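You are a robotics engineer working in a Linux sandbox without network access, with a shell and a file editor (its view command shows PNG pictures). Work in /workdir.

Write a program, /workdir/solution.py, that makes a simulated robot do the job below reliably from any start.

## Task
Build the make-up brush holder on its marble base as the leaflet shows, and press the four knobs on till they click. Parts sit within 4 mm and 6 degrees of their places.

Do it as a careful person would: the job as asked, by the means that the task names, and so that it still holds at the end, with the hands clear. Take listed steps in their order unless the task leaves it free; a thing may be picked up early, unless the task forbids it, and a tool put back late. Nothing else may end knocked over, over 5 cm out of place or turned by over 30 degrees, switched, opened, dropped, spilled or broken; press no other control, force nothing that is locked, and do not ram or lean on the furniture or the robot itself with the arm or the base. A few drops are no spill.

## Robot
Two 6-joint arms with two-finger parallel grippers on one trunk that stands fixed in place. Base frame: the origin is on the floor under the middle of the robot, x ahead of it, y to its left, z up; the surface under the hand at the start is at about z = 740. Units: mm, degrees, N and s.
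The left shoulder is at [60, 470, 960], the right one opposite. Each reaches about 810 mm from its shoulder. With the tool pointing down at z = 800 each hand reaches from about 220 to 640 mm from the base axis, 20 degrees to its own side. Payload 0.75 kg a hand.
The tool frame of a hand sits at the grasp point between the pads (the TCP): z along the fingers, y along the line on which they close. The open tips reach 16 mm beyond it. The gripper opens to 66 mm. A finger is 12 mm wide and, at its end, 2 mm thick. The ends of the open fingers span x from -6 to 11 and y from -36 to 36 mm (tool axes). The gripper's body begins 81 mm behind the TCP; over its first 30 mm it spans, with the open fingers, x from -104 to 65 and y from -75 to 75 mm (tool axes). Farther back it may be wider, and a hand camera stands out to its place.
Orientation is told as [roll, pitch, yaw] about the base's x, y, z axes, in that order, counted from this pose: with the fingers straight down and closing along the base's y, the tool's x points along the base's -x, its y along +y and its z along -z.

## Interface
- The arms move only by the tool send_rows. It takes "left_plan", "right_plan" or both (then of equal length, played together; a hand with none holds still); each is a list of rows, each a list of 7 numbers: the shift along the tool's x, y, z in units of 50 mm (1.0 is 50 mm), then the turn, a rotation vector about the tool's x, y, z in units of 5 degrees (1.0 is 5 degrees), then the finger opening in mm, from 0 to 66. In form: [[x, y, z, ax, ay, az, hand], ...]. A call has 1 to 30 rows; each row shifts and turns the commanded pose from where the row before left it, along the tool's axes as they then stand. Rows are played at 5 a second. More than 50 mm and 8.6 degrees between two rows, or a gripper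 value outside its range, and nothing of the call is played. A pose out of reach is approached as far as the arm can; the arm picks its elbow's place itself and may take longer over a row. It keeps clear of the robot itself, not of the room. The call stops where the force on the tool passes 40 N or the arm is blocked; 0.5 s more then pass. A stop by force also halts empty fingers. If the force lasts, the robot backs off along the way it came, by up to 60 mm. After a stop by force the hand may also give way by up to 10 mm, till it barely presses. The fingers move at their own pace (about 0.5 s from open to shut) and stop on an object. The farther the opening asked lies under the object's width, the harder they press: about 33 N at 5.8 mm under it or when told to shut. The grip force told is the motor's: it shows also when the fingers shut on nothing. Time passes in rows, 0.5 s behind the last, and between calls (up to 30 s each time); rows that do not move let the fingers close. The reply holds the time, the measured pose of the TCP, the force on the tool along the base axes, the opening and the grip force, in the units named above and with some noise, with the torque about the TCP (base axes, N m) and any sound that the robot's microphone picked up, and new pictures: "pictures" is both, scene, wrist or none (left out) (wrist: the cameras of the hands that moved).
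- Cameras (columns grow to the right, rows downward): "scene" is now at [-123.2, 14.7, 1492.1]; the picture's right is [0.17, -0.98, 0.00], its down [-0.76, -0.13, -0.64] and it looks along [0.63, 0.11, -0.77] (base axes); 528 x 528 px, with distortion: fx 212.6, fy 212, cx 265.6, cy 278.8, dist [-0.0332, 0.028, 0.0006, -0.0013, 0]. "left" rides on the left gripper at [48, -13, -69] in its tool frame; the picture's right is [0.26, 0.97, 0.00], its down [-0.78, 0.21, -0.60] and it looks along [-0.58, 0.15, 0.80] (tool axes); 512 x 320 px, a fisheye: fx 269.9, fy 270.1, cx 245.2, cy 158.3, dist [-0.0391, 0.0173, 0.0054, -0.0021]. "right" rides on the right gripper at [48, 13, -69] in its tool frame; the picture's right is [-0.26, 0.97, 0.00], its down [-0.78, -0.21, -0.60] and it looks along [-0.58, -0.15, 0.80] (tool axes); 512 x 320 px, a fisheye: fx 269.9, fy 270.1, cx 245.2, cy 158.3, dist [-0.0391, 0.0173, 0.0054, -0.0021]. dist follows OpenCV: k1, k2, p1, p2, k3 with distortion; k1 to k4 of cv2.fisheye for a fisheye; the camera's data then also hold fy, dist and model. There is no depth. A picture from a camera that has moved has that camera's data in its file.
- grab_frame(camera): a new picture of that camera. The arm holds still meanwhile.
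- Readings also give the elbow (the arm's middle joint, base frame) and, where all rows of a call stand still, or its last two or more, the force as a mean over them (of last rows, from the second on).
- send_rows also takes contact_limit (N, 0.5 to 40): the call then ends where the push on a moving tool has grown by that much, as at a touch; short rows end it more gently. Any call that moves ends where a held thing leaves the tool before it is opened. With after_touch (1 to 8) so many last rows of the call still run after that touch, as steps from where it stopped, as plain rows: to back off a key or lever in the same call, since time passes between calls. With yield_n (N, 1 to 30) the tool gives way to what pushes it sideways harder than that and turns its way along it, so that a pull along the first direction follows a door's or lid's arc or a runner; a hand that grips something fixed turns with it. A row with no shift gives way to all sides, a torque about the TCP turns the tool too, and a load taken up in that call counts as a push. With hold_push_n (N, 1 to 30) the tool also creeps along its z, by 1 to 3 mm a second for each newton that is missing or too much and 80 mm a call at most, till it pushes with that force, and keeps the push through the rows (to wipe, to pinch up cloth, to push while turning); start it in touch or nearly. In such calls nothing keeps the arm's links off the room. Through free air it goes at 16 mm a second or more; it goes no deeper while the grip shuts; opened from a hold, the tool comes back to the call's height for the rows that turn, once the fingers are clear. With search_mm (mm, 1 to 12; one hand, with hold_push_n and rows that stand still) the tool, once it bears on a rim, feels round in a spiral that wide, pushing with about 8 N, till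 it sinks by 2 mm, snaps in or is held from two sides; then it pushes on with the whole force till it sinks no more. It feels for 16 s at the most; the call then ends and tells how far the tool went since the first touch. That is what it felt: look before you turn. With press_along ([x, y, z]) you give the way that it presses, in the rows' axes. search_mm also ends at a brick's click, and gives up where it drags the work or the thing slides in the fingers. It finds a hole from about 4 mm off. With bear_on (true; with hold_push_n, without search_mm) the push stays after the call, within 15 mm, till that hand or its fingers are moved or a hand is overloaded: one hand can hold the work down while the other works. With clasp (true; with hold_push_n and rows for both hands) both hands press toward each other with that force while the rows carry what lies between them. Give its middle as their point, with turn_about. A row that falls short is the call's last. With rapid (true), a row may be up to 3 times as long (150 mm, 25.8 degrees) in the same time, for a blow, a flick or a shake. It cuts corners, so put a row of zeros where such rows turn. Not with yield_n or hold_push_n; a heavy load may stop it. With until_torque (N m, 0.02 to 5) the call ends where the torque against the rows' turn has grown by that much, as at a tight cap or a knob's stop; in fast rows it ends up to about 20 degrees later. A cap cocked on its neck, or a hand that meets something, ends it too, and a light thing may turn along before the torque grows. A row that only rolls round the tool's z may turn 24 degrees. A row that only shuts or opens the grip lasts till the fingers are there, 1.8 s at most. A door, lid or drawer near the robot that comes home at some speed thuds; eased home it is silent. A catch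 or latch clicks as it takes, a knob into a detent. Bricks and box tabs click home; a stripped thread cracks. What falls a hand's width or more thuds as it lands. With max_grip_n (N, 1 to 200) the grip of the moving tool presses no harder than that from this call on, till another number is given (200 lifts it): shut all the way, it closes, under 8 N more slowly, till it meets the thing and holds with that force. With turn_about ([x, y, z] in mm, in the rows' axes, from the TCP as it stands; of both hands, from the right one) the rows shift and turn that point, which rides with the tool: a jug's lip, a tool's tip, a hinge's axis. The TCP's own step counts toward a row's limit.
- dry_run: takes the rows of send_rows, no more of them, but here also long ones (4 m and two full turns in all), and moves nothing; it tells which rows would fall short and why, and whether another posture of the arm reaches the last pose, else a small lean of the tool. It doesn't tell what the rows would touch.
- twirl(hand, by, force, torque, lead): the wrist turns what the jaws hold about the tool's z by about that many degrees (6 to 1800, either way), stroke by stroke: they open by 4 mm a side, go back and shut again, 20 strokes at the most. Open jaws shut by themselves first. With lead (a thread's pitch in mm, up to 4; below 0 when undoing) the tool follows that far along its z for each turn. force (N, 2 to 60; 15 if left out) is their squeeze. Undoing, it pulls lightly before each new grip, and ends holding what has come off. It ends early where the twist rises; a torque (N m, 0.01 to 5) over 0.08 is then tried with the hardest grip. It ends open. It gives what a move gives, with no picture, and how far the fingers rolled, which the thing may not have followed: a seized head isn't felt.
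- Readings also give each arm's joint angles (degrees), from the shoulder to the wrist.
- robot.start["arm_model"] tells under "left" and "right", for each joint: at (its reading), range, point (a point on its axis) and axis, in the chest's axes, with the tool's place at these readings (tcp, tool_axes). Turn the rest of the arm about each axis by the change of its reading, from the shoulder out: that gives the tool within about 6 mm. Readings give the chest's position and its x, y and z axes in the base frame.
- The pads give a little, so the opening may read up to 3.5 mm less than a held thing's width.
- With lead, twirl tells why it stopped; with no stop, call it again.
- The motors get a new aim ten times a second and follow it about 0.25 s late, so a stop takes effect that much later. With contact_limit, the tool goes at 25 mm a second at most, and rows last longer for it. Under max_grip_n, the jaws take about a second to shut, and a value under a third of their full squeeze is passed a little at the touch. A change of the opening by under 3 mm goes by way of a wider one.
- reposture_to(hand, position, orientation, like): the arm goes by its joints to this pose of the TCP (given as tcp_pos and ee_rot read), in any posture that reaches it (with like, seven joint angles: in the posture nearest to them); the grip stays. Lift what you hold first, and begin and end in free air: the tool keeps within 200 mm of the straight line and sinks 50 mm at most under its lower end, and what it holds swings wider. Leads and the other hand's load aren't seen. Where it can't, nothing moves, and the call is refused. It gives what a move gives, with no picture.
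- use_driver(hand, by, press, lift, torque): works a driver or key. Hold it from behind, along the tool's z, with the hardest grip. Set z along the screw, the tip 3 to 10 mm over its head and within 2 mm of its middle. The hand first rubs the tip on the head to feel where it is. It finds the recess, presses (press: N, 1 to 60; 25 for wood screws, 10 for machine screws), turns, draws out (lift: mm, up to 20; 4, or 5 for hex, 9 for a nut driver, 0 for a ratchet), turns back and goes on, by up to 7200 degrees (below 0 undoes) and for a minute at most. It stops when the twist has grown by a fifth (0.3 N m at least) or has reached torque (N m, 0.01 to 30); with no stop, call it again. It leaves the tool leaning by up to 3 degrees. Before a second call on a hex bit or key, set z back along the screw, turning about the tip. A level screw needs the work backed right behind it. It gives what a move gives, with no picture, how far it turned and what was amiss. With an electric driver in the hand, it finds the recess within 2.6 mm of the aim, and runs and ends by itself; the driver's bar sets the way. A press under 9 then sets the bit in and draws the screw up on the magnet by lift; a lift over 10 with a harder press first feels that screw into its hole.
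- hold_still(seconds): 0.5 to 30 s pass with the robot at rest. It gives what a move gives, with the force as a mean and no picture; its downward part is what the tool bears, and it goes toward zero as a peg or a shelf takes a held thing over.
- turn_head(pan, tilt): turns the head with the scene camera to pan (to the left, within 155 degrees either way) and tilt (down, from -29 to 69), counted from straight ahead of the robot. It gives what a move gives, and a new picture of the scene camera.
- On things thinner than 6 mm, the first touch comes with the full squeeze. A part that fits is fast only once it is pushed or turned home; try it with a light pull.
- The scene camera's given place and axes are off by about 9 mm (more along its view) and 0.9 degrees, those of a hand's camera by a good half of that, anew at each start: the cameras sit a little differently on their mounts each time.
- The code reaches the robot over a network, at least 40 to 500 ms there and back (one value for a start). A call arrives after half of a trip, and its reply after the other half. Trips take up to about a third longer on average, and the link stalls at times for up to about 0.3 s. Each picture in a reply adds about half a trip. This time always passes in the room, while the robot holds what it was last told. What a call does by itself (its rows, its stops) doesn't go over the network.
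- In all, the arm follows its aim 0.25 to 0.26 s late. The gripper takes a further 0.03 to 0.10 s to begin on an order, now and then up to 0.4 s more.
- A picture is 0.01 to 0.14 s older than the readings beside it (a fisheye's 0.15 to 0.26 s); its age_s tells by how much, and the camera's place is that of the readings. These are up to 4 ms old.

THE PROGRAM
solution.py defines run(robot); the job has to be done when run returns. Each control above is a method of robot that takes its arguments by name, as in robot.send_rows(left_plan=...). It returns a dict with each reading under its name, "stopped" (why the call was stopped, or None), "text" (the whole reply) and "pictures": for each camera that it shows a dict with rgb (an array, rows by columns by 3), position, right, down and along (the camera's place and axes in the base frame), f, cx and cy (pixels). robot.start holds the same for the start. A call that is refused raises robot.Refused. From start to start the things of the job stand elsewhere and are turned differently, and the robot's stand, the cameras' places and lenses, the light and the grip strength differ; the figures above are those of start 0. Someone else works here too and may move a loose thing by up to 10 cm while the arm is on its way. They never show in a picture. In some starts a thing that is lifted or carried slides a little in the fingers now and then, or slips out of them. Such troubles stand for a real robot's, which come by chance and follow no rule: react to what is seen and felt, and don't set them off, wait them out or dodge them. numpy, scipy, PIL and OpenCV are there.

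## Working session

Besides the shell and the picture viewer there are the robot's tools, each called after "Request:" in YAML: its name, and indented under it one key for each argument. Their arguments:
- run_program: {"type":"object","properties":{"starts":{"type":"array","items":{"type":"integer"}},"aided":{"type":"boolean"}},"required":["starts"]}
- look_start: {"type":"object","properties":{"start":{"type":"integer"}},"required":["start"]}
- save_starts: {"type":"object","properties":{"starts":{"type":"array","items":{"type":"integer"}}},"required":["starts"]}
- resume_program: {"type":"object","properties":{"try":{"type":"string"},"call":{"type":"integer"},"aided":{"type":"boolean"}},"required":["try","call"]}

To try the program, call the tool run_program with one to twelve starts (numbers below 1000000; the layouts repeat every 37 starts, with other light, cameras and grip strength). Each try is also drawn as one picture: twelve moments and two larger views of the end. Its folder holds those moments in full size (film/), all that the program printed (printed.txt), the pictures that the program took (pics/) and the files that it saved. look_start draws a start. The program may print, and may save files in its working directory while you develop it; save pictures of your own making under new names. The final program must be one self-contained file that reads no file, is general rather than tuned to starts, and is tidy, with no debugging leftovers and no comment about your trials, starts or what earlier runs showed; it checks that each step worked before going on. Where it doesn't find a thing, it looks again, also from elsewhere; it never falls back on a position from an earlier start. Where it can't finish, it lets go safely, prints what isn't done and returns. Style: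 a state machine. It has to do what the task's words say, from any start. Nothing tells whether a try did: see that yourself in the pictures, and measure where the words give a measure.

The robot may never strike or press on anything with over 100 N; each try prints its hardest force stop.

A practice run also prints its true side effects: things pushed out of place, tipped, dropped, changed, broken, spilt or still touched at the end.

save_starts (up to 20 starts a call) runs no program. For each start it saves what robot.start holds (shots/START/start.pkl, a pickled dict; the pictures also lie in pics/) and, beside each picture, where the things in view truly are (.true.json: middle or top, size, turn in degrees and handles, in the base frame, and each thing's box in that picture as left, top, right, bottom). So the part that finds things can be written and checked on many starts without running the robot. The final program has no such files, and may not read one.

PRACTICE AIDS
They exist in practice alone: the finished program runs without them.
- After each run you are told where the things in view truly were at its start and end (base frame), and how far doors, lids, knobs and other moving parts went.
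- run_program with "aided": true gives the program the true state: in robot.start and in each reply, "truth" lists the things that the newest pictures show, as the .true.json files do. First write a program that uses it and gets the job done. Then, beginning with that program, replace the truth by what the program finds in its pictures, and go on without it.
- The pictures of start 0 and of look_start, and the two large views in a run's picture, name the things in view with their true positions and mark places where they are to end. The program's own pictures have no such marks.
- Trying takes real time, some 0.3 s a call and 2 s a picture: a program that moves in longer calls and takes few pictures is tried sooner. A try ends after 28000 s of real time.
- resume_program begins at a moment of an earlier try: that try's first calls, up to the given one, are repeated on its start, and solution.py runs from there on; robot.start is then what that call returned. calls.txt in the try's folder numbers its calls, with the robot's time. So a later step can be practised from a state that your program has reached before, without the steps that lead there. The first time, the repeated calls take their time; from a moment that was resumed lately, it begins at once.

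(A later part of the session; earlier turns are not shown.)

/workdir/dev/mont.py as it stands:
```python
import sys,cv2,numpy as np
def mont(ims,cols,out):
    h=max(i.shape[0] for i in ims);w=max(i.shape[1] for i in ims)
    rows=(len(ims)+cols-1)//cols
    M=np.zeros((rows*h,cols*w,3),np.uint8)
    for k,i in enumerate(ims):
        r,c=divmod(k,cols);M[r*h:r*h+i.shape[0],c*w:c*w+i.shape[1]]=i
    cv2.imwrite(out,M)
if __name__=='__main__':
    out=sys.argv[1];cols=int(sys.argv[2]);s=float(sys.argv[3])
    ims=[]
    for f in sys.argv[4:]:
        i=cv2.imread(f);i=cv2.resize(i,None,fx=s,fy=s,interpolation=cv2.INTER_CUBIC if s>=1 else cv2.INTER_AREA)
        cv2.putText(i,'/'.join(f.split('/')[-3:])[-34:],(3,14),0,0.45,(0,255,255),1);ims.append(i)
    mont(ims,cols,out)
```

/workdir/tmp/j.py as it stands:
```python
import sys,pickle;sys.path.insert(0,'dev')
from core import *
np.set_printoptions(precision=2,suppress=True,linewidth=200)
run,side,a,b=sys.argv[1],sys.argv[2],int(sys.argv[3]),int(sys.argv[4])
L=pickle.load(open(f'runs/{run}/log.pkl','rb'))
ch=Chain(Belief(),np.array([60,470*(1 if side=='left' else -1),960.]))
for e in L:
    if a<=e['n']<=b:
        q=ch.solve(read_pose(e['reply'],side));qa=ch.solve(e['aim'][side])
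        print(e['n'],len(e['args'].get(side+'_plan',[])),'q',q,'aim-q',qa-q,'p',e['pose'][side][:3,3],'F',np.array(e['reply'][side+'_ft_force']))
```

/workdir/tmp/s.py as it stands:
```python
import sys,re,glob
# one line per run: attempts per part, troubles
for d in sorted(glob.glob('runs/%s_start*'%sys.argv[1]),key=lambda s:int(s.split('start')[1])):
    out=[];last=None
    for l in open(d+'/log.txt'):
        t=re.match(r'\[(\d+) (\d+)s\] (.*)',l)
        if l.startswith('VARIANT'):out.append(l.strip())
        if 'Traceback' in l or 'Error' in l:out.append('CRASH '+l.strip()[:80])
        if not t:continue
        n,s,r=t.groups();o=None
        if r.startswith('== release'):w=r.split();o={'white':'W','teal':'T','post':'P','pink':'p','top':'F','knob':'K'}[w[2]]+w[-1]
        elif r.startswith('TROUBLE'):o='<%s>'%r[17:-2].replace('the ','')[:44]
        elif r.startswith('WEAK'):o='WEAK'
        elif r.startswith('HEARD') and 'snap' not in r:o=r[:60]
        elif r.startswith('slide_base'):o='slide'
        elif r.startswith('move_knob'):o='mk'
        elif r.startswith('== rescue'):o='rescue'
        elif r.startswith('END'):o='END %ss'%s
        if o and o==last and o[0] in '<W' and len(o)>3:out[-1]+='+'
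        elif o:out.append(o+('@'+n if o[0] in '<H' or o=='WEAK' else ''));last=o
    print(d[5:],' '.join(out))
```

Request:
run_program:
  starts: [0,1,2,3,4,6,7,8,9,10,11,19]

```text
start 0: the program ran to its end; ended at 781 s after 517 calls; force stops 0; side effects: none; picture: runs/019_start0/film.png
truly, at the start (base frame, mm): marble base middle [515.0, 76.0, 748.0], turned -106.0 degrees; pink pane middle [472.0, 420.0, 795.0], turned -9.0 degrees; pink pane middle [466.0, 381.0, 795.0], turned -9.0 degrees; pink pane middle [459.0, 341.0, 795.0], turned -9.0 degrees; pink pane middle [453.0, 302.0, 795.0], turned -9.0 degrees; white divider middle [447.0, 262.0, 793.0], turned -9.0 degrees; teal divider middle [441.0, 223.0, 793.0], turned -9.0 degrees; grooved post middle [535.0, -81.0, 808.0], turned -90.0 degrees; grooved post middle [535.0, -137.0, 808.0], turned -90.0 degrees; grooved post middle [535.0, -193.0, 808.0], turned -90.0 degrees; grooved post middle [535.0, -249.0, 808.0], turned -90.0 degrees; top frame middle [435.0, -110.0, 764.0], turned -90.0 degrees; pearl knob middle [681.0, -201.0, 749.0], turned -51.0 degrees; pearl knob middle [498.0, -310.0, 749.0], turned 68.0 degrees; pearl knob middle [336.0, 92.0, 749.0], turned -127.0 degrees; pearl knob middle [353.0, -81.0, 749.0], turned -77.0 degrees
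truly, at the end (base frame, mm): marble base middle [356.0, 66.0, 748.0], turned -106.0 degrees; pink pane middle [314.0, 78.0, 799.0], turned -105.0 degrees; pink pane middle [369.0, 108.0, 799.0], turned -16.0 degrees; pink pane middle [344.0, 23.0, 799.0], turned -16.0 degrees; pink pane middle [399.0, 54.0, 799.0], turned -106.0 degrees; white divider middle [357.0, 65.0, 793.0], turned -16.0 degrees; teal divider middle [356.0, 65.0, 793.0], turned 74.0 degrees; grooved post middle [410.0, 96.0, 801.0], turned -16.0 degrees; grooved post middle [326.0, 120.0, 801.0], turned -16.0 degrees; grooved post middle [387.0, 12.0, 801.0], turned -16.0 degrees; grooved post middle [302.0, 35.0, 801.0], turned -107.0 degrees; top frame middle [356.0, 65.0, 844.0], turned -106.0 degrees; pearl knob middle [302.0, 36.0, 856.0], turned 40.0 degrees; pearl knob middle [326.0, 120.0, 856.0], turned 88.0 degrees; pearl knob middle [387.0, 12.0, 856.0], turned -62.0 degrees; pane board middle [456.0, 320.0, 752.0], turned -99.0 degrees
The holder is built.

start 1: the program ran to its end; ended at 932 s after 595 calls; force stops 0; side effects: none; picture: runs/019_start1/film.png
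truly, at the start (base frame, mm): marble base middle [406.0, 120.0, 748.0], turned 126.0 degrees; pink pane middle [372.0, 460.0, 795.0], turned 8.0 degrees; pink pane middle [377.0, 420.0, 795.0], turned 8.0 degrees; pink pane middle [382.0, 381.0, 795.0], turned 8.0 degrees; pink pane middle [388.0, 341.0, 795.0], turned 8.0 degrees; white divider middle [393.0, 302.0, 793.0], turned 8.0 degrees; teal divider middle [398.0, 262.0, 793.0], turned 8.0 degrees; grooved post middle [490.0, -28.0, 808.0], turned -89.0 degrees; grooved post middle [490.0, -84.0, 808.0], turned -89.0 degrees; grooved post middle [491.0, -140.0, 808.0], turned -89.0 degrees; grooved post middle [491.0, -196.0, 808.0], turned -89.0 degrees; top frame middle [390.0, -58.0, 764.0], turned -89.0 degrees; pearl knob middle [328.0, -193.0, 758.0], turned 70.0 degrees; pearl knob middle [275.0, -149.0, 749.0], turned -21.0 degrees; pearl knob middle [546.0, 65.0, 749.0], turned 144.0 degrees; pearl knob middle [673.0, -137.0, 749.0], turned -178.0 degrees
truly, at the end (base frame, mm): marble base middle [303.0, 108.0, 748.0], turned 153.0 degrees; pink pane middle [264.0, 129.0, 799.0], turned -117.0 degrees; pink pane middle [323.0, 147.0, 799.0], turned -27.0 degrees; pink pane middle [283.0, 69.0, 799.0], turned -27.0 degrees; pink pane middle [342.0, 88.0, 799.0], turned -117.0 degrees; white divider middle [303.0, 107.0, 793.0], turned -27.0 degrees; teal divider middle [303.0, 107.0, 793.0], turned 63.0 degrees; grooved post middle [284.0, 168.0, 801.0], turned -27.0 degrees; grooved post middle [362.0, 127.0, 801.0], turned -27.0 degrees; grooved post middle [244.0, 89.0, 801.0], turned -26.0 degrees; grooved post middle [322.0, 49.0, 801.0], turned -27.0 degrees; top frame middle [302.0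, 108.0, 844.0], turned -28.0 degrees; pearl knob middle [284.0, 168.0, 856.0], turned 174.0 degrees; pearl knob middle [244.0, 89.0, 856.0], turned 103.0 degrees; pearl knob middle [322.0, 49.0, 856.0], turned -172.0 degrees; pearl knob middle [362.0, 127.0, 856.0], turned -94.0 degrees
The holder is built.

start 2: the program ran to its end; ended at 792 s after 545 calls; force stops 0; side effects: none; picture: runs/019_start2/film.png
truly, at the start (base frame, mm): marble base middle [420.0, 140.0, 748.0], turned -92.0 degrees; pink pane middle [445.0, 455.0, 795.0], turned -10.0 degrees; pink pane middle [438.0, 415.0, 795.0], turned -10.0 degrees; pink pane middle [431.0, 376.0, 795.0], turned -10.0 degrees; pink pane middle [424.0, 337.0, 795.0], turned -10.0 degrees; white divider middle [417.0, 297.0, 793.0], turned -10.0 degrees; teal divider middle [410.0, 258.0, 793.0], turned -10.0 degrees; grooved post middle [462.0, -23.0, 808.0], turned -86.0 degrees; grooved post middle [466.0, -79.0, 808.0], turned -86.0 degrees; grooved post middle [469.0, -135.0, 808.0], turned -86.0 degrees; grooved post middle [473.0, -190.0, 808.0], turned -86.0 degrees; top frame middle [364.0, -58.0, 764.0], turned -86.0 degrees; pearl knob middle [426.0, -304.0, 749.0], turned 77.0 degrees; pearl knob middle [306.0, 69.0, 749.0], turned -50.0 degrees; pearl knob middle [562.0, -6.0, 749.0], turned 84.0 degrees; pane board middle [427.0, 355.0, 752.0], turned -100.0 degrees
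truly, at the end (base frame, mm): marble base middle [282.0, 95.0, 748.0], turned -92.0 degrees; pink pane middle [285.0, 138.0, 799.0], turned -2.0 degrees; pink pane middle [239.0, 96.0, 799.0], turned -93.0 degrees; pink pane middle [326.0, 93.0, 799.0], turned -92.0 degrees; pink pane middle [281.0, 51.0, 799.0], turned -2.0 degrees; white divider middle [283.0, 95.0, 793.0], turned -93.0 degrees; teal divider middle [283.0, 94.0, 793.0], turned 178.0 degrees; grooved post middle [325.0, 49.0, 801.0], turned -2.0 degrees; grooved post middle [328.0, 137.0, 801.0], turned -2.0 degrees; grooved post middle [241.0, 140.0, 801.0], turned -3.0 degrees; grooved post middle [237.0, 53.0, 801.0], turned -3.0 degrees; top frame middle [282.0, 95.0, 844.0], turned -92.0 degrees; pearl knob middle [328.0, 137.0, 856.0], turned -166.0 degrees; pearl knob middle [241.0, 140.0, 856.0], turned -75.0 degrees; pearl knob middle [237.0, 53.0, 856.0], turned 159.0 degrees; pearl knob middle [325.0, 49.0, 856.0], turned 2.0 degrees
The holder is built.

start 3: the program ran to its end; ended at 928 s after 592 calls; force stops 1, the hardest at 48 N; side effects: bh knob3 is still touched; picture: runs/019_start3/film.png
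truly, at the start (base frame, mm): marble base middle [436.0, 72.0, 748.0], turned -49.0 degrees; pink pane middle [431.0, 402.0, 795.0], turned 2.0 degrees; pink pane middle [432.0, 362.0, 795.0], turned 2.0 degrees; pink pane middle [434.0, 322.0, 795.0], turned 2.0 degrees; pink pane middle [435.0, 282.0, 795.0], turned 2.0 degrees; white divider middle [437.0, 242.0, 793.0], turned 2.0 degrees; teal divider middle [439.0, 202.0, 793.0], turned 2.0 degrees; grooved post middle [535.0, -81.0, 808.0], turned -90.0 degrees; grooved post middle [535.0, -137.0, 808.0], turned -90.0 degrees; grooved post middle [535.0, -193.0, 808.0], turned -90.0 degrees; grooved post middle [535.0, -249.0, 808.0], turned -90.0 degrees; top frame middle [435.0, -110.0, 764.0], turned -90.0 degrees; pearl knob middle [294.0, 109.0, 749.0], turned 92.0 degrees; pearl knob middle [447.0, -299.0, 749.0], turned -44.0 degrees; pearl knob middle [650.0, -65.0, 749.0], turned 28.0 degrees; pearl knob middle [573.0, -41.0, 749.0], turned 112.0 degrees
truly, at the end (base frame, mm): marble base middle [339.0, 55.0, 748.0], turned -48.0 degrees; pink pane middle [310.0, 88.0, 799.0], turned -138.0 degrees; pink pane middle [372.0, 84.0, 799.0], turned -48.0 degrees; pink pane middle [306.0, 25.0, 799.0], turned -48.0 degrees; pink pane middle [369.0, 22.0, 799.0], turned -138.0 degrees; white divider middle [339.0, 54.0, 793.0], turned -48.0 degrees; teal divider middle [339.0, 54.0, 793.0], turned -138.0 degrees; grooved post middle [342.0, 117.0, 801.0], turned -48.0 degrees; grooved post middle [401.0, 51.0, 801.0], turned -48.0 degrees; grooved post middle [277.0, 58.0, 801.0], turned -49.0 degrees; grooved post middle [336.0, -8.0, 801.0], turned -48.0 degrees; top frame middle [340.0,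 55.0, 844.0], turned -48.0 degrees; pearl knob middle [310.0, 199.0, 749.0], turned 52.0 degrees; pearl knob middle [447.0, -299.0, 749.0], turned -44.0 degrees; pearl knob middle [650.0, -65.0, 749.0], turned 28.0 degrees; pearl knob middle [296.0, -342.0, 1015.0], turned 58.0 degrees
Not done (the right arm was stopped: stopped in row 3 (right hand): the force on the tool passed its limit at 48 N (the readings are from after the stop); the commanded pose is now the measured one): knob, knob, knob, knob

start 4: the program ran to its end; ended at 826 s after 604 calls; force stops 0; side effects: none; picture: runs/019_start4/film.png
truly, at the start (base frame, mm): marble base middle [401.0, 61.0, 748.0], turned 67.0 degrees; pink pane middle [306.0, 412.0, 795.0], turned 6.0 degrees; pink pane middle [310.0, 372.0, 795.0], turned 6.0 degrees; pink pane middle [314.0, 332.0, 795.0], turned 6.0 degrees; pink pane middle [318.0, 292.0, 795.0], turned 6.0 degrees; white divider middle [322.0, 253.0, 793.0], turned 6.0 degrees; teal divider middle [326.0, 213.0, 793.0], turned 6.0 degrees; grooved post middle [430.0, -88.0, 808.0], turned -91.0 degrees; grooved post middle [429.0, -144.0, 808.0], turned -91.0 degrees; grooved post middle [428.0, -200.0, 808.0], turned -91.0 degrees; grooved post middle [427.0, -256.0, 808.0], turned -91.0 degrees; top frame middle [330.0, -115.0, 764.0], turned -91.0 degrees; pearl knob middle [292.0, -223.0, 758.0], turned 46.0 degrees; pearl knob middle [520.0, -169.0, 749.0], turned -92.0 degrees; pearl knob middle [588.0, -194.0, 749.0], turned 72.0 degrees; post board middle [357.0, -170.0, 751.0], turned -91.0 degrees
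truly, at the end (base frame, mm): marble base middle [375.0, 60.0, 748.0], turned 68.0 degrees; pink pane middle [335.0, 77.0, 799.0], turned -112.0 degrees; pink pane middle [392.0, 100.0, 799.0], turned -23.0 degrees; pink pane middle [358.0, 19.0, 799.0], turned -22.0 degrees; pink pane middle [415.0, 43.0, 799.0], turned -112.0 degrees; white divider middle [375.0, 60.0, 793.0], turned -22.0 degrees; teal divider middle [375.0, 59.0, 793.0], turned 68.0 degrees; grooved post middle [432.0, 84.0, 801.0], turned -22.0 degrees; grooved post middle [351.0, 117.0, 801.0], turned -22.0 degrees; grooved post middle [399.0, 2.0, 801.0], turned -23.0 degrees; grooved post middle [317.0, 35.0, 801.0], turned 68.0 degrees; top frame middle [375.0, 59.0, 844.0], turned 67.0 degrees; pearl knob middle [432.0, 84.0, 856.0], turned 154.0 degrees; pearl knob middle [317.0, 35.0, 856.0], turned -64.0 degrees; pearl knob middle [399.0, 2.0, 856.0], turned -116.0 degrees; pearl knob middle [351.0, 117.0, 856.0], turned 60.0 degrees
The holder is built.

start 6: the program ran to its end; ended at 423 s after 288 calls; force stops 0; side effects: none; picture: runs/019_start6/film.png
truly, at the start (base frame, mm): marble base middle [395.0, 82.0, 748.0], turned -111.0 degrees; pink pane middle [336.0, 413.0, 795.0], turned -1.0 degrees; pink pane middle [335.0, 373.0, 795.0], turned -1.0 degrees; pink pane middle [334.0, 333.0, 795.0], turned -1.0 degrees; pink pane middle [333.0, 293.0, 795.0], turned -1.0 degrees; white divider middle [333.0, 253.0, 793.0], turned -1.0 degrees; teal divider middle [332.0, 213.0, 793.0], turned -1.0 degrees; grooved post middle [435.0, -81.0, 808.0], turned -90.0 degrees; grooved post middle [435.0, -137.0, 808.0], turned -90.0 degrees;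 grooved post middle [435.0, -193.0, 808.0], turned -90.0 degrees; grooved post middle [435.0, -249.0, 808.0], turned -90.0 degrees; top frame middle [335.0, -110.0, 764.0], turned -90.0 degrees; pearl knob middle [530.0, -165.0, 749.0], turned -141.0 degrees; pearl knob middle [409.0, -28.0, 749.0], turned 76.0 degrees; pearl knob middle [263.0, 30.0, 749.0], turned -19.0 degrees; pearl knob middle [280.0, -234.0, 758.0], turned -79.0 degrees
truly, at the end (base frame, mm): marble base middle [377.0, 83.0, 748.0], turned -121.0 degrees; pink pane middle [336.0, 413.0, 795.0], turned -1.0 degrees; pink pane middle [335.0, 373.0, 795.0], turned -1.0 degrees; pink pane middle [334.0, 333.0, 795.0], turned -1.0 degrees; pink pane middle [333.0, 293.0, 795.0], turned -1.0 degrees; white divider middle [377.0, 82.0, 793.0], turned -31.0 degrees; teal divider middle [377.0, 83.0, 793.0], turned -121.0 degrees; grooved post middle [361.0, 144.0, 801.0], turned -31.0 degrees; grooved post middle [436.0, -169.0, 801.0], turned -90.0 degrees; grooved post middle [435.0, -205.0, 808.0], turned -90.0 degrees; grooved post middle [435.0, -249.0, 808.0], turned -90.0 degrees; top frame middle [335.0, -110.0, 764.0], turned -90.0 degrees; pearl knob middle [530.0, -165.0, 749.0], turned -141.0 degrees; pearl knob middle [409.0, -28.0, 749.0], turned 76.0 degrees; pearl knob middle [263.0, 30.0, 749.0], turned -19.0 degrees; pearl knob middle [280.0, -234.0, 758.0], turned -79.0 degrees
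Not done (the post is not where it should be): post, post, post, pink pane, pink pane, pink pane, pink pane, top frame, knob, knob, knob, knob

start 7: the program ran to its end; ended at 852 s after 531 calls; force stops 0; side effects: none; picture: runs/019_start7/film.png
truly, at the start (base frame, mm): marble base middle [480.0, 83.0, 748.0], turned -170.0 degrees; pink pane middle [376.0, 408.0, 795.0], turned 2.0 degrees; pink pane middle [377.0, 368.0, 795.0], turned 2.0 degrees; pink pane middle [378.0, 328.0, 795.0], turned 2.0 degrees; pink pane middle [380.0, 289.0, 795.0], turned 2.0 degrees; white divider middle [381.0, 249.0, 793.0], turned 2.0 degrees; teal divider middle [382.0, 209.0, 793.0], turned 2.0 degrees; grooved post middle [435.0, -81.0, 808.0], turned -90.0 degrees; grooved post middle [435.0, -137.0, 808.0], turned -90.0 degrees; grooved post middle [435.0, -193.0, 808.0], turned -90.0 degrees; grooved post middle [435.0, -249.0, 808.0], turned -90.0 degrees; top frame middle [335.0, -110.0, 764.0], turned -90.0 degrees; pearl knob middle [510.0, -446.0, 749.0], turned 60.0 degrees; pearl knob middle [573.0, -162.0, 749.0], turned 0.0 degrees; pearl knob middle [559.0, -209.0, 749.0], turned -137.0 degrees; pearl knob middle [373.0, -18.0, 749.0], turned 43.0 degrees
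truly, at the end (base frame, mm): marble base middle [269.0, 90.0, 748.0], turned 178.0 degrees; pink pane middle [271.0, 134.0, 799.0], turned -3.0 degrees; pink pane middle [226.0, 92.0, 799.0], turned -92.0 degrees; pink pane middle [314.0, 88.0, 799.0], turned -92.0 degrees; pink pane middle [268.0, 46.0, 799.0], turned -3.0 degrees; white divider middle [269.0, 89.0, 793.0], turned -92.0 degrees; teal divider middle [270.0, 89.0, 793.0], turned 178.0 degrees; grooved post middle [315.0, 132.0, 801.0], turned -2.0 degrees; grooved post middle [227.0, 136.0, 801.0], turned -2.0 degrees; grooved post middle [311.0, 44.0, 801.0], turned -2.0 degrees; grooved post middle [223.0, 47.0, 801.0], turned -2.0 degrees; top frame middle [268.0, 89.0, 844.0], turned 178.0 degrees; pearl knob middle [311.0, 44.0, 856.0], turned 4.0 degrees; pearl knob middle [315.0, 132.0, 856.0], turned 47.0 degrees; pearl knob middle [223.0, 47.0, 856.0], turned -90.0 degrees; pearl knob middle [227.0, 136.0, 856.0], turned 51.0 degrees
The holder is built.

start 8: the program ran to its end; ended at 904 s after 561 calls; force stops 0; side effects: none; picture: runs/019_start8/film.png
truly, at the start (base frame, mm): marble base middle [401.0, 81.0, 748.0], turned 76.0 degrees; pink pane middle [461.0, 405.0, 795.0], turned 4.0 degrees; pink pane middle [464.0, 365.0, 795.0], turned 4.0 degrees; pink pane middle [467.0, 326.0, 795.0], turned 4.0 degrees; pink pane middle [470.0, 286.0, 795.0], turned 4.0 degrees; white divider middle [473.0, 246.0, 793.0], turned 4.0 degrees; teal divider middle [476.0, 206.0, 793.0], turned 4.0 degrees; grooved post middle [534.0, -72.0, 808.0], turned -91.0 degrees; grooved post middle [533.0, -128.0, 808.0], turned -91.0 degrees; grooved post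 middle [532.0, -184.0, 808.0], turned -91.0 degrees; grooved post middle [531.0, -240.0, 808.0], turned -91.0 degrees; top frame middle [434.0, -99.0, 764.0], turned -91.0 degrees; pearl knob middle [513.0, -298.0, 749.0], turned 84.0 degrees; pearl knob middle [294.0, 63.0, 749.0], turned 154.0 degrees; pearl knob middle [355.0, -297.0, 749.0], turned -130.0 degrees; pearl knob middle [555.0, 81.0, 749.0], turned -121.0 degrees
truly, at the end (base frame, mm): marble base middle [384.0, 68.0, 748.0], turned 78.0 degrees; pink pane middle [342.0, 78.0, 799.0], turned -102.0 degrees; pink pane middle [395.0, 110.0, 799.0], turned -13.0 degrees; pink pane middle [375.0, 25.0, 799.0], turned -13.0 degrees; pink pane middle [428.0, 58.0, 799.0], turned -102.0 degrees; white divider middle [384.0, 67.0, 793.0], turned -12.0 degrees; teal divider middle [384.0, 67.0, 793.0], turned 78.0 degrees; grooved post middle [437.0, 101.0, 801.0], turned -12.0 degrees; grooved post middle [351.0, 120.0, 801.0], turned -12.0 degrees; grooved post middle [418.0, 15.0, 801.0], turned -12.0 degrees; grooved post middle [332.0, 34.0, 801.0], turned -13.0 degrees; top frame middle [385.0, 68.0, 844.0], turned -103.0 degrees; pearl knob middle [351.0, 120.0, 856.0], turned 51.0 degrees; pearl knob middle [332.0, 34.0, 856.0], turned -158.0 degrees; pearl knob middle [437.0, 101.0, 856.0], turned 156.0 degrees; pearl knob middle [418.0, 15.0, 856.0], turned -73.0 degrees
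The holder is built.

start 9: the program ran to its end; ended at 859 s after 533 calls; force stops 0; side effects: none; picture: runs/019_start9/film.png
truly, at the start (base frame, mm): marble base middle [372.0, 122.0, 748.0], turned -29.0 degrees; pink pane middle [550.0, 457.0, 795.0], turned -7.0 degrees; pink pane middle [545.0, 417.0, 795.0], turned -7.0 degrees; pink pane middle [540.0, 378.0, 795.0], turned -7.0 degrees; pink pane middle [535.0, 338.0, 795.0], turned -7.0 degrees; white divider middle [530.0, 299.0, 793.0], turned -7.0 degrees; teal divider middle [524.0, 259.0, 793.0], turned -7.0 degrees; grooved post middle [585.0, -31.0, 808.0], turned -90.0 degrees; grooved post middle [585.0, -87.0, 808.0], turned -90.0 degrees; grooved post middle [585.0, -143.0, 808.0], turned -90.0 degrees; grooved post middle [585.0, -199.0, 808.0], turned -90.0 degrees; top frame middle [485.0, -60.0, 764.0], turned -90.0 degrees; pearl knob middle [543.0, 33.0, 749.0], turned 15.0 degrees; pearl knob middle [607.0, 2.0, 758.0], turned 94.0 degrees; pearl knob middle [616.0, -331.0, 749.0], turned -100.0 degrees; pane board middle [537.0, 357.0, 752.0], turned -97.0 degrees
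truly, at the end (base frame, mm): marble base middle [360.0, 86.0, 748.0], turned -27.0 degrees; pink pane middle [321.0, 106.0, 799.0], turned -117.0 degrees; pink pane middle [379.0, 125.0, 799.0], turned -27.0 degrees; pink pane middle [340.0, 46.0, 799.0], turned -27.0 degrees; pink pane middle [399.0, 66.0, 799.0], turned -117.0 degrees; white divider middle [360.0, 85.0, 793.0], turned -26.0 degrees; teal divider middle [359.0, 85.0, 793.0], turned 63.0 degrees; grooved post middle [419.0, 105.0, 801.0], turned -27.0 degrees; grooved post middle [340.0, 145.0, 801.0], turned -27.0 degrees; grooved post middle [379.0, 27.0, 801.0], turned -27.0 degrees; grooved post middle [301.0, 66.0, 801.0], turned -27.0 degrees; top frame middle [359.0, 86.0, 844.0], turned -117.0 degrees; pearl knob middle [340.0, 145.0, 856.0], turned 18.0 degrees; pearl knob middle [379.0, 27.0, 856.0], turned -58.0 degrees; pearl knob middle [418.0, 105.0, 856.0], turned 109.0 degrees; pearl knob middle [301.0, 66.0, 856.0], turned -68.0 degrees
The holder is built.

start 10: the program ran to its end; ended at 943 s after 696 calls; force stops 0; side effects: none; picture: runs/019_start10/film.png
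truly, at the start (base frame, mm): marble base middle [380.0, 77.0, 748.0], turned 158.0 degrees; pink pane middle [396.0, 409.0, 795.0], turned 12.0 degrees; pink pane middle [404.0, 370.0, 795.0], turned 12.0 degrees; pink pane middle [413.0, 331.0, 795.0], turned 12.0 degrees; pink pane middle [421.0, 292.0, 795.0], turned 12.0 degrees; white divider middle [429.0, 253.0, 793.0], turned 12.0 degrees; teal divider middle [437.0, 214.0, 793.0], turned 12.0 degrees; grooved post middle [538.0, -79.0, 808.0], turned -90.0 degrees; grooved post middle [538.0, -135.0, 808.0], turned -90.0 degrees; grooved post middle [539.0, -191.0, 808.0], turned -90.0 degrees; grooved post middle [539.0, -247.0, 808.0], turned -90.0 degrees; top frame middle [438.0, -108.0, 764.0], turned -90.0 degrees; pearl knob middle [353.0, -273.0, 749.0], turned 170.0 degrees; pearl knob middle [606.0, -90.0, 749.0], turned 153.0 degrees; pearl knob middle [523.0, -277.0, 758.0], turned -178.0 degrees; pearl knob middle [283.0, -135.0, 749.0], turned -16.0 degrees
truly, at the end (base frame, mm): marble base middle [311.0, 57.0, 748.0], turned 155.0 degrees; pink pane middle [272.0, 75.0, 799.0], turned -115.0 degrees; pink pane middle [330.0, 96.0, 799.0], turned -25.0 degrees; pink pane middle [293.0, 16.0, 799.0], turned -25.0 degrees; pink pane middle [352.0, 39.0, 799.0], turned -115.0 degrees; white divider middle [311.0, 56.0, 793.0], turned -25.0 degrees; teal divider middle [311.0, 56.0, 793.0], turned 65.0 degrees; grooved post middle [370.0, 78.0, 801.0], turned -25.0 degrees; grooved post middle [289.0, 115.0, 801.0], turned -25.0 degrees; grooved post middle [333.0, -2.0, 801.0], turned -25.0 degrees; grooved post middle [253.0, 35.0, 801.0], turned -25.0 degrees; top frame middle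 [311.0, 56.0, 844.0], turned -25.0 degrees; pearl knob middle [289.0, 115.0, 856.0], turned -159.0 degrees; pearl knob middle [370.0, 78.0, 856.0], turned -151.0 degrees; pearl knob middle [333.0, -2.0, 856.0], turned -163.0 degrees; pearl knob middle [253.0, 35.0, 856.0], turned 60.0 degrees
The holder is built.

start 11: the program ran to its end; ended at 933 s after 630 calls; force stops 0; side effects: none; picture: runs/019_start11/film.png
truly, at the start (base frame, mm): marble base middle [511.0, 82.0, 748.0], turned 22.0 degrees; pink pane middle [444.0, 412.0, 795.0], turned 3.0 degrees; pink pane middle [446.0, 372.0, 795.0], turned 3.0 degrees; pink pane middle [448.0, 332.0, 795.0], turned 3.0 degrees; pink pane middle [451.0, 292.0, 795.0], turned 3.0 degrees; white divider middle [453.0, 252.0, 793.0], turned 3.0 degrees; teal divider middle [455.0, 212.0, 793.0], turned 3.0 degrees; grooved post middle [535.0, -81.0, 808.0], turned -90.0 degrees; grooved post middle [535.0, -137.0, 808.0], turned -90.0 degrees; grooved post middle [535.0, -193.0, 808.0], turned -90.0 degrees; grooved post middle [535.0, -249.0, 808.0], turned -90.0 degrees; top frame middle [435.0, -110.0, 764.0], turned -90.0 degrees; pearl knob middle [480.0, -340.0, 749.0], turned 171.0 degrees; pearl knob middle [314.0, -58.0, 749.0], turned 106.0 degrees; pane board middle [450.0, 311.0, 752.0], turned -87.0 degrees
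truly, at the end (base frame, mm): marble base middle [340.0, 54.0, 748.0], turned 31.0 degrees; pink pane middle [317.0, 92.0, 799.0], turned -149.0 degrees; pink pane middle [302.0, 32.0, 799.0], turned -59.0 degrees; pink pane middle [377.0, 78.0, 799.0], turned -58.0 degrees; pink pane middle [363.0, 16.0, 799.0], turned 32.0 degrees; white divider middle [340.0, 54.0, 793.0], turned -59.0 degrees; teal divider middle [340.0, 54.0, 793.0], turned -149.0 degrees; grooved post middle [354.0, 115.0, 801.0], turned -59.0 degrees; grooved post middle [279.0, 69.0, 801.0], turned -59.0 degrees; grooved post middle [325.0, -6.0, 801.0], turned -58.0 degrees; top frame middle [339.0, 54.0, 844.0], turned -59.0 degrees; pearl knob middle [279.0, 69.0, 856.0], turned -138.0 degrees; pearl knob middle [325.0, -6.0, 856.0], turned -10.0 degrees; pearl knob middle [400.0, 40.0, 856.0], turned 124.0 degrees; pearl knob middle [354.0, 114.0, 856.0], turned 56.0 degrees; pane board middle [450.0, 311.0, 752.0], turned -87.0 degrees
The holder is built.

start 19: the program ran to its end; ended at 830 s after 591 calls; force stops 0; side effects: none; picture: runs/019_start19/film.png
truly, at the start (base frame, mm): marble base middle [320.0, 65.0, 748.0], turned 10.0 degrees; pink pane middle [455.0, 403.0, 795.0], turned -7.0 degrees; pink pane middle [451.0, 363.0, 795.0], turned -7.0 degrees; pink pane middle [446.0, 323.0, 795.0], turned -7.0 degrees; pink pane middle [441.0, 283.0, 795.0], turned -7.0 degrees; white divider middle [437.0, 244.0, 793.0], turned -7.0 degrees; teal divider middle [432.0, 204.0, 793.0], turned -7.0 degrees; grooved post middle [422.0, -75.0, 808.0], turned -75.0 degrees; grooved post middle [437.0, -130.0, 808.0], turned -75.0 degrees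; grooved post middle [451.0, -184.0, 808.0], turned -75.0 degrees; grooved post middle [465.0, -238.0, 808.0], turned -75.0 degrees; top frame middle [333.0, -129.0, 764.0], turned -75.0 degrees; pearl knob middle [440.0, 39.0, 749.0], turned -118.0 degrees; pearl knob middle [317.0, -270.0, 758.0], turned -5.0 degrees; pearl knob middle [395.0, -46.0, 758.0], turned 177.0 degrees; pearl knob middle [517.0, -300.0, 749.0], turned 126.0 degrees
truly, at the end (base frame, mm): marble base middle [320.0, 65.0, 748.0], turned 10.0 degrees; pink pane middle [312.0, 108.0, 799.0], turned 10.0 degrees; pink pane middle [277.0, 57.0, 799.0], turned -80.0 degrees; pink pane middle [363.0, 73.0, 799.0], turned -80.0 degrees; pink pane middle [328.0, 22.0, 799.0], turned 10.0 degrees; white divider middle [320.0, 64.0, 793.0], turned -80.0 degrees; teal divider middle [320.0, 65.0, 793.0], turned -170.0 degrees; grooved post middle [371.0, 29.0, 801.0], turned 10.0 degrees; grooved post middle [355.0, 116.0, 801.0], turned -80.0 degrees; grooved post middle [269.0, 100.0, 801.0], turned -80.0 degrees; grooved post middle [284.0, 14.0, 801.0], turned 10.0 degrees; top frame middle [320.0, 64.0, 844.0], turned 10.0 degrees; pearl knob middle [371.0, 29.0, 856.0], turned -128.0 degrees; pearl knob middle [355.0, 116.0, 856.0], turned 105.0 degrees; pearl knob middle [269.0, 100.0, 856.0], turned 128.0 degrees; pearl knob middle [284.0, 14.0, 856.0], turned -83.0 degrees
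The holder is built.
```

```bash
cd /workdir; cp -r src /tmp/src_019; python tmp/s.py 019
```

```text
019_start0 mk slide W1 T1 P2 P2 P1 P1 p1 p2 p1 p1 F1 <no free spot for a knob>@408 K1 K1 K1 K1 END 781s
019_start1 slide W1 T1 P3 P5 P3 P3 p1 p1 p1 p1 F1 K1 < knob is not where it should be>@497 K1 < marble base is not where it should be>@545 K1 K1 END 932s
019_start2 mk slide W1 T1 P2 P1 P2 P1 p1 p1 p1 p1 F1 K1 K1 K1 K1 END 792s
019_start3 mk slide W1 T1 P1 P1 P5 P1 p1 p1 p1 p1 F1 < knob is not where it should be>@551+ HEARD None STOP stopped in row 3 (right hand): the force on @587 <right arm was stopped: stopped in row 3 (rig>@587 END 928s
019_start4 mk slide W4 T1 P1 P1 P2 P4 p1 p2 p1 p1 F1 K1 K1 K1 K1 END 826s
019_start6 slide slide slide slide slide W1 T1 P1 <post slipped>@191 < post is not where it should be>@206++++++ END 423s
019_start7 slide W1 T1 P3 P1 P1 P1 p1 p1 p1 p1 F1 K1 < knob is not where it should be>@439 K1 < knob is not where it should be>@471 K1 K1 END 852s
019_start8 mk slide W1 T1 P5 P1 P1 P1 p1 p1 p1 p1 F1 < knob is not where it should be>@444 K1 K1 K1 K1 END 904s
019_start9 slide W2 T1 P1 P1 P2 P1 p1 p1 p1 p1 F1 < knob is not where it should be>@392 <no free spot for a knob>@395 K1 K1 < knob is not where it should be>@460 K2 K1 END 859s
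019_start10 < marble base is not where it should be>@21 W2 T1 P13 P1 P3 P2 p1 p1 p1 p1 F1 K1 K2 < knob is not where it should be>@627 K1 K1 END 943s
019_start11 slide W1 T1 P1 P2 P4 P1 p5 p1 p1 p1 F1 < knob is not where it should be>@469 K1 K1 < knob is not where it should be>@532 K1 K1 END 933s
019_start19 W1 T1 P2 P3 P2 P1 p5 p1 p1 p1 F1 K1 K1 K1 K1 END 830s
```

View /workdir/runs/019_start0/film.png

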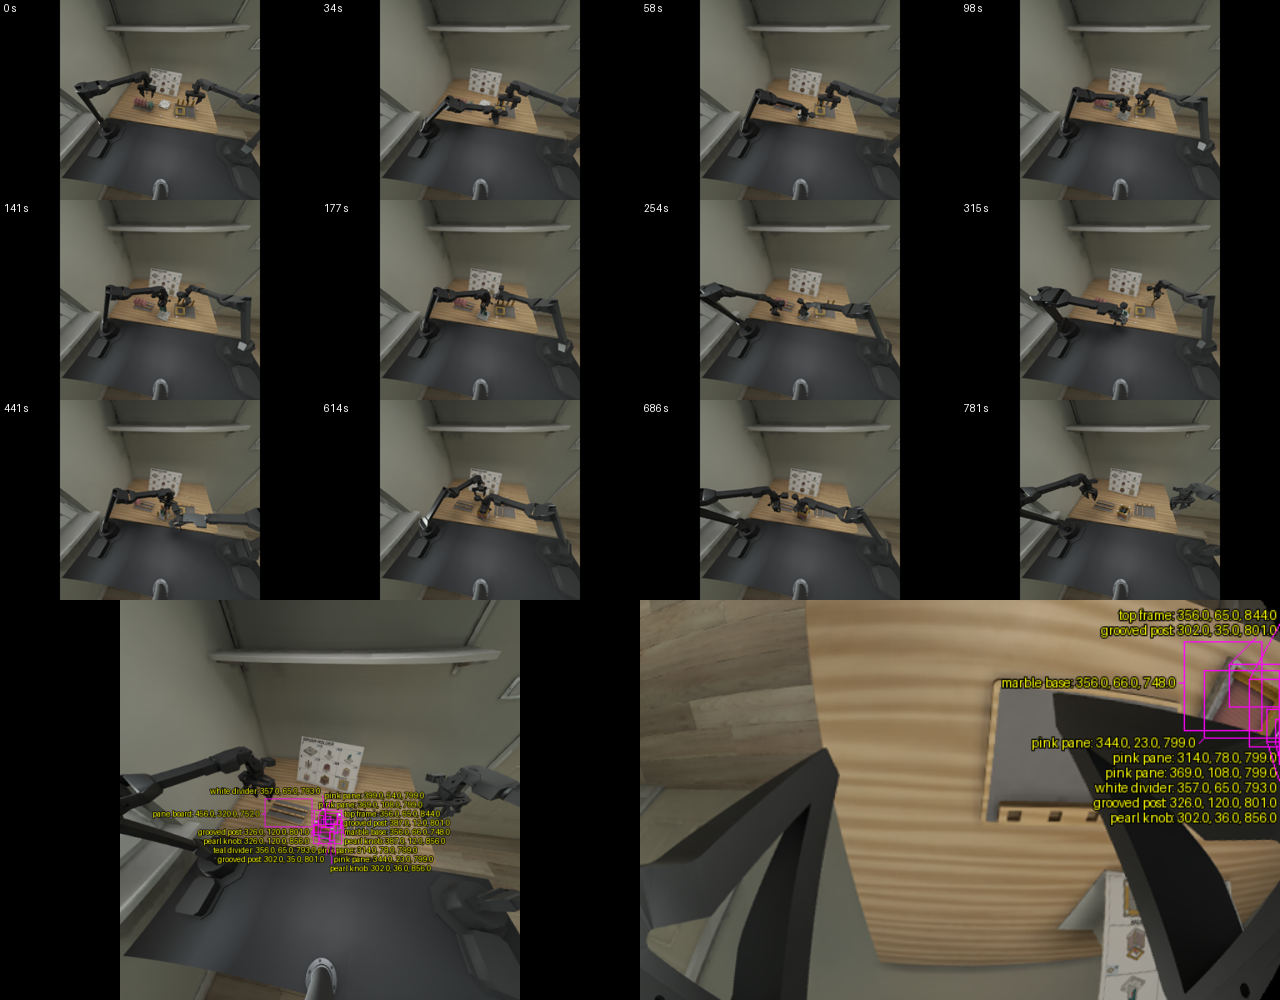

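```bash
cd /workdir; grep -n -A22 "pick post" runs/019_start6/log.txt | tail -32 | cut -c1-160; python tmp/j.py 019_start6 right 186 194 2>&1 | cut -c1-200 | head -12; a=$(ls runs/019_start0/v*.jpg | tail -2); grep -c snap runs/019_start0/log.txt; ls runs/019_start6/v*.jpg | tail -22 | head -8; python dev/mont.py tmp/m.png 2 0.7 $a $(ls runs/019_start6/v*.jpg | tail -4)
```

```text
187-[254 378s] TROUBLE Gone('the post is not where it should be')
188-[254 378s] == recover
189-   locate v69 board False r!0.36/78
190-[257 382s] == survey
191-   locate v70 board False
192-[260 386s] note_knobs [411. -34.] [279.  36.] [ 290. -227.] [ 538. -160.]
193-   locate v71 board False l:0.64/39 l!0.21/39 l:0.69/33 l:0.58/41
194-[263 390s] note_knobs [411. -34.] [279.  36.] [ 290. -227.] [ 538. -160.]
195-   locate v72 board False r:0.66/44 r:0.69/34 r:0.69/34
196-[266 393s] note_knobs [409. -33.] [279.  36.] [ 281. -235.] [ 538. -160.]
197-   locate v73 board True r:0.50/79 [ 433.9 -170.4  740. ] -1
198-[269 397s] note_knobs [409. -33.] [279.  36.] [ 279. -240.] [ 527. -171.]
199-[269 397s] == place_base
200-[269 397s] == fetch
201:[269 397s] pick post right [ 432.8 -142.5  752. ] tilt 32
202-       v74 post ABSENT r!0.14/18 r!0.15/18;
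203-[272 401s] TROUBLE Gone('the post is not where it should be')
204-[272 401s] == recover
205-   locate v75 board False r!0.36/78
206-[275 405s] == survey
207-   locate v76 board False
208-[278 409s] note_knobs [411. -34.] [279.  36.] [ 279. -240.] [ 527. -171.]
209-   locate v77 board True l:0.65/40 [ 433.6 -171.8  740. ] -1
210-[281 413s] note_knobs [411. -34.] [279.  36.] [ 279. -240.] [ 527. -171.]
211-[281 413s] == place_base
212-[281 413s] == fetch
213:[281 413s] pick post right [ 432.2 -144.2  752.1] tilt 32
214-       v78 post ABSENT r!0.15/18 r!0.14/17;
215-[284 417s] TROUBLE Gone('the post is not where it should be')
216-[284 417s] == give_up
217-[284 417s] == finish
218-[288 423s] END cpu 21
186 1 q [  24.31   20.51  105.26   50.92   46.47 -100.87] aim-q [-0.04 -0.08 -0.24 -0.11  0.11  0.2 ] p [ 435.94 -179.97  888.36] F [1.4 0.3 3.2]
187 3 q [  26.68   25.02  103.88   53.44   43.37 -102.5 ] aim-q [ 0.07 -0.35 -0.8   0.45 -0.17  0.11] p [ 436.41 -160.49  861.77] F [-7.9 -4.5  2.6]
188 1 q [  26.7    25.03  103.84   53.45   43.27 -102.48] aim-q [ 0.06 -0.34 -0.77  0.32 -0.07 -0.01] p [ 436.81 -160.28  861.86] F [-7.2 -4.1  3.6]
189 5 q [  28.75   28.67  102.69   57.01   40.42 -104.65] aim-q [ 0.14 -0.11 -1.11 -0.43  0.12  0.49] p [ 436.9  -142.31  841.54] F [-7.8 -5.3  2.6]
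190 3 q [  28.82   28.82  102.49   57.01   40.31 -104.57] aim-q [ 0.05 -0.34 -0.77 -0.19  0.11  0.12] p [ 437.71 -141.51  841.23] F [-7.8 -4.7  1.8]
191 7 q [ 28.88  23.91 100.44  50.8   44.49 -95.92] aim-q [-0.06 -2.15 -0.36  0.33  0.01 -0.54] p [ 438.81 -140.86  885.66] F [ 0.  -0.2 -7.5]
192 1 q [ 28.91  23.88 100.41  50.62  44.49 -95.74] aim-q [-0.04 -1.05 -0.36  0.18 -0.   -0.18] p [ 438.71 -140.87  885.76] F [-4.7 -3.3 -1.8]
193 2 q [ 28.88  23.94 100.32  50.73  44.61 -95.9 ] aim-q [-0.   -1.1  -0.27  0.07 -0.12 -0.02] p [ 438.91 -140.67  885.96] F [-2.6 -2.2 -1.4]
194 7 q [ 25.47  18.27 101.67  47.63  49.65 -94.16] aim-q [-0.12 -1.75  0.13  0.05  0.05  0.06] p [ 438.08 -169.07  921.35] F [11.4  6.5 -2.7]
4
runs/019_start6/v057.jpg
runs/019_start6/v058.jpg
runs/019_start6/v059.jpg
runs/019_start6/v060.jpg
runs/019_start6/v061.jpg
runs/019_start6/v062.jpg
runs/019_start6/v063.jpg
runs/019_start6/v064.jpg
```

View /workdir/tmp/m.png

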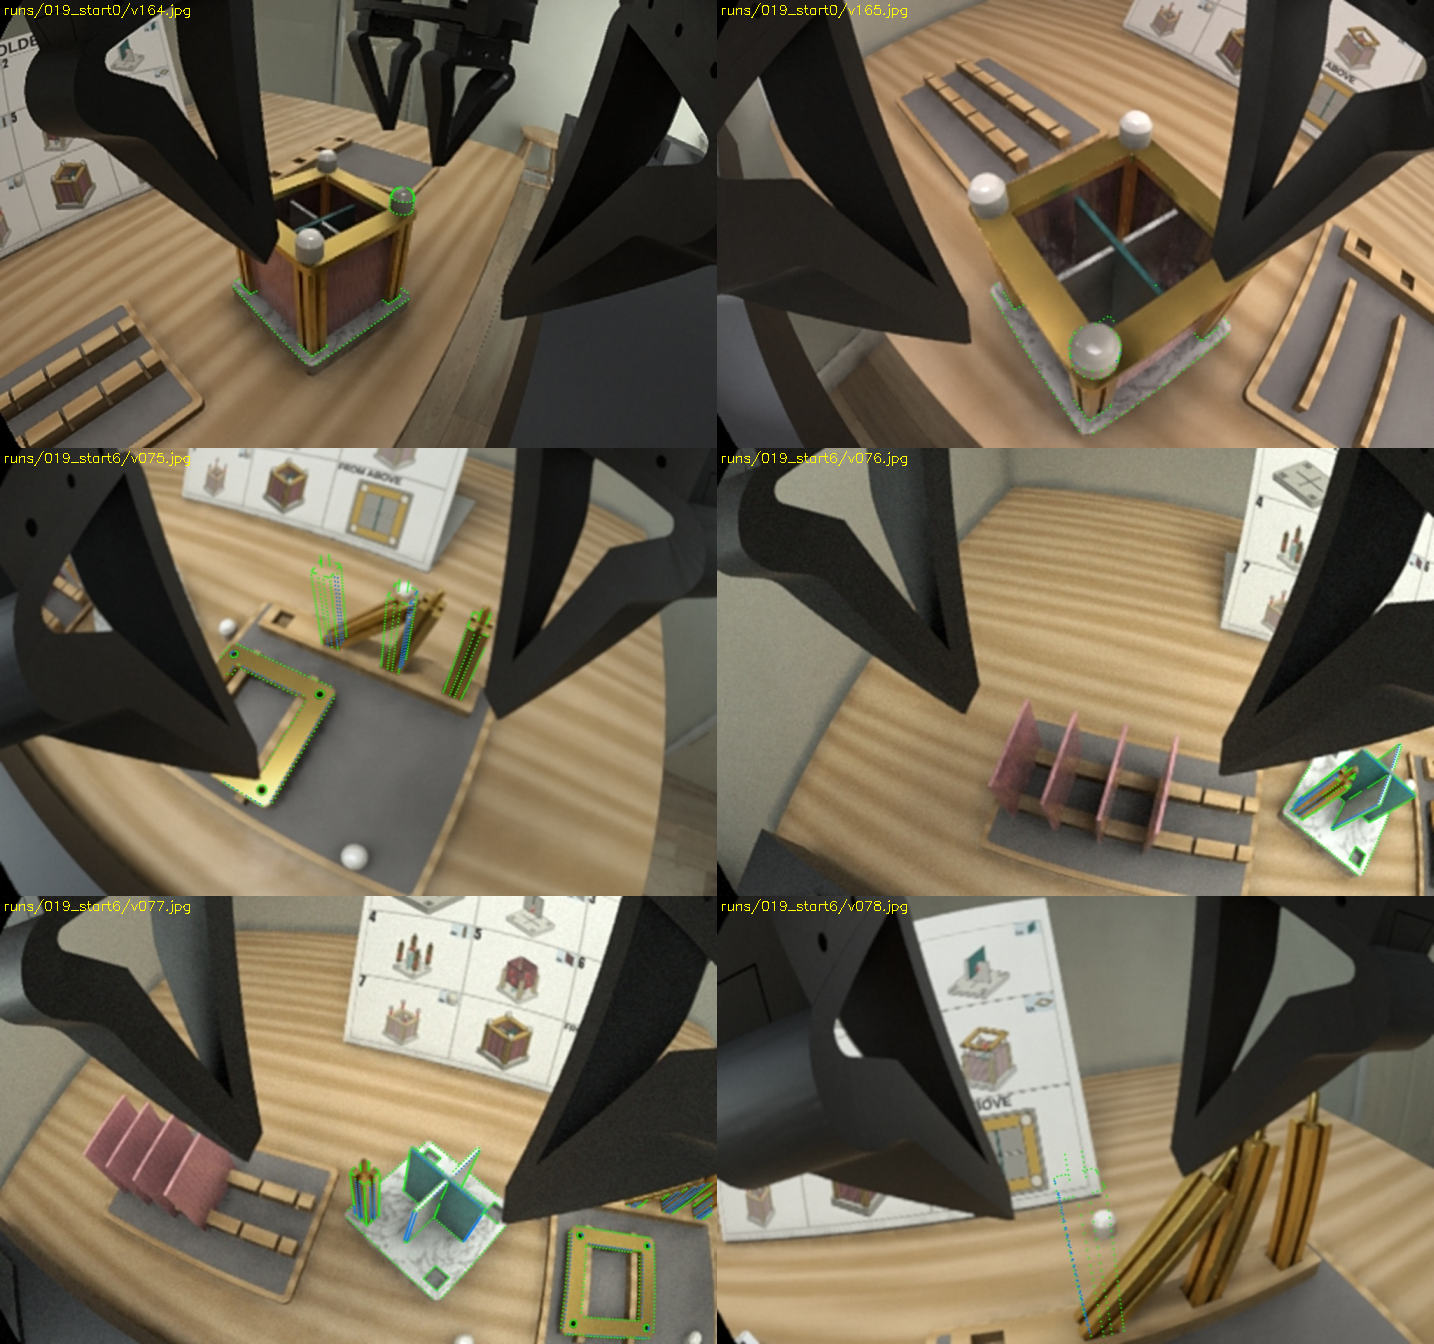

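```bash
cd /workdir; tail -42 runs/019_start3/log.txt | cut -c1-170; grep -E "^\[19[01] " -A1 runs/019_start6/log.txt | cut -c1-160
```

```text
[543 844s] press [ 4.2  2.2 17.6  0.5 -0.7 -0. ]
[548 848s] hover [ 1.4 -2.5 11.2 -0.4  0.2  0.2]
[549 850s] press [ 3.2 -1.5  9.8  0.4 -0.4 -0.1]
[550 855s] trace [ 5.1 -1.3  8.9  0.8 -0.6 -0.1]
       v153 marbl  l:0.76/18 r!0.00/0; knob ABSENT l!0.00/0 r!0.18/5 l!0.00/0 r!0.30/5 l!0.00/0 r!0.37/4;
[551 856s] TROUBLE Gone('the knob is not where it should be')
[551 856s] == recover
[553 859s] == carry
       v155 marbl  l:0.75/14 r!0.00/0; knob hid l!0.00/0 r!0.19/4 l!0.00/0 r!0.29/5 l!0.00/0 r!0.33/4; top  l:0.72/21 r:0.59/21;
[554 860s] look [ 6.  -1.9  8.6  0.8 -0.6 -0.2] [1.9 1.6 2.2] [ 0.7 -0.4  0.5  0.1 -0.1 -0.3]
[554 860s] == seat knob 11
[555 862s] press [ 5.7 -2.3 14.2  0.7 -0.7 -0.1]
[560 867s] hover [ 2.1  0.5 13.4  0.2  0.  -0.1]
[561 869s] press [ 4.1  0.8  9.1  0.4 -0.6 -0.2]
[562 873s] trace [ 3.6  1.   9.1  0.4 -0.6  0.2]
       v157 marbl  l:0.77/14 r!0.00/0; knob ABSENT l!0.00/0 r!0.29/5 l!0.00/0 r!0.32/5 l!0.00/0 r!0.32/5;
[563 874s] TROUBLE Gone('the knob is not where it should be')
[563 874s] == recover
[565 878s] == carry
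       v159 marbl  l:0.68/18 r!0.00/0; knob  l!0.00/0 r:0.31/5 l!0.00/0 r!0.32/5 l!0.00/0 r!0.32/5; top  l:0.71/18 r:0.59/21;
[566 878s] look [ 0.6 -1.2  8.6  2.1 -2.7  0.4] [0.8 0.7 0.6] [ 1.9 -0.5  0.6  0.2 -0.1 -0.4]
[566 878s] == seat knob 12
[567 880s] press [ 0.5 -1.8 15.2  1.9 -2.9  0.4]
[572 885s] hover [ 0.6 -0.6 11.8 -0.2  0.  -0.1]
[573 887s] press [ 1.6  0.3  8.7  0.2 -0.5 -0.2]
[574 891s] trace [ 2.3 -0.4  8.6  0.5 -0.6  0.1]
       v161 marbl  l:0.72/18 r!0.00/0; knob  l!0.00/0 r:0.39/5 l!0.00/0 r:0.41/5 l!0.00/0 r!0.38/4; top  l:0.74/17 r:0.59/21;
[575 892s] look [ 3.1 -0.8  9.3  1.2 -1.4 -0.2] [0.7 0.7 0.5] [ 1.2 -0.5  0.6  0.1 -0.  -0.4]
[575 892s] == seat knob 13
[576 894s] press [ 2.1 -1.2 16.3  1.2 -1.2 -0.1]
[580 898s] hover [ 2.5 -0.5 14.  -0.1 -0.1 -0.1]
[581 900s] press [ 4.7  0.6  9.5  0.2 -0.5 -0.2]
[582 904s] trace [ 6.3 -0.3  9.2  0.5 -0.5  0. ]
       v163 marbl  l:0.71/18 r!0.00/0; knob  l!0.00/0 r:0.46/5 l!0.00/0 r:0.42/4 l!0.00/0 r:0.45/4; top  l:0.71/19 r:0.58/20;
[583 905s] look [ 6.  -0.2  9.3  1.  -1.   0.1] [0.7 0.6 0.5] [ 2.1 -0.7  0.6  0.1 -0.  -0.8]
[583 905s] == seat knob 14
[583 905s] == give_up
[584 907s] press [ 7.  -0.4 23.   0.8 -1.1  0.2]
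[587 915s] HEARD None STOP stopped in row 3 (right hand): the force on the tool passed its limit at 48 N (the readings are from after the stop); the commanded pose is now
[587 915s] TROUBLE Trouble('the right arm was stopped: stopped in row 3 (right hand): the force on the tool passed its limit at 48 N (the readings are from after the stop
[587 915s] == finish
[592 928s] END cpu 32
[191 286s] TROUBLE Trouble('the post slipped')
[191 286s] == recover
   locate v49 board False r!0.35/74
```

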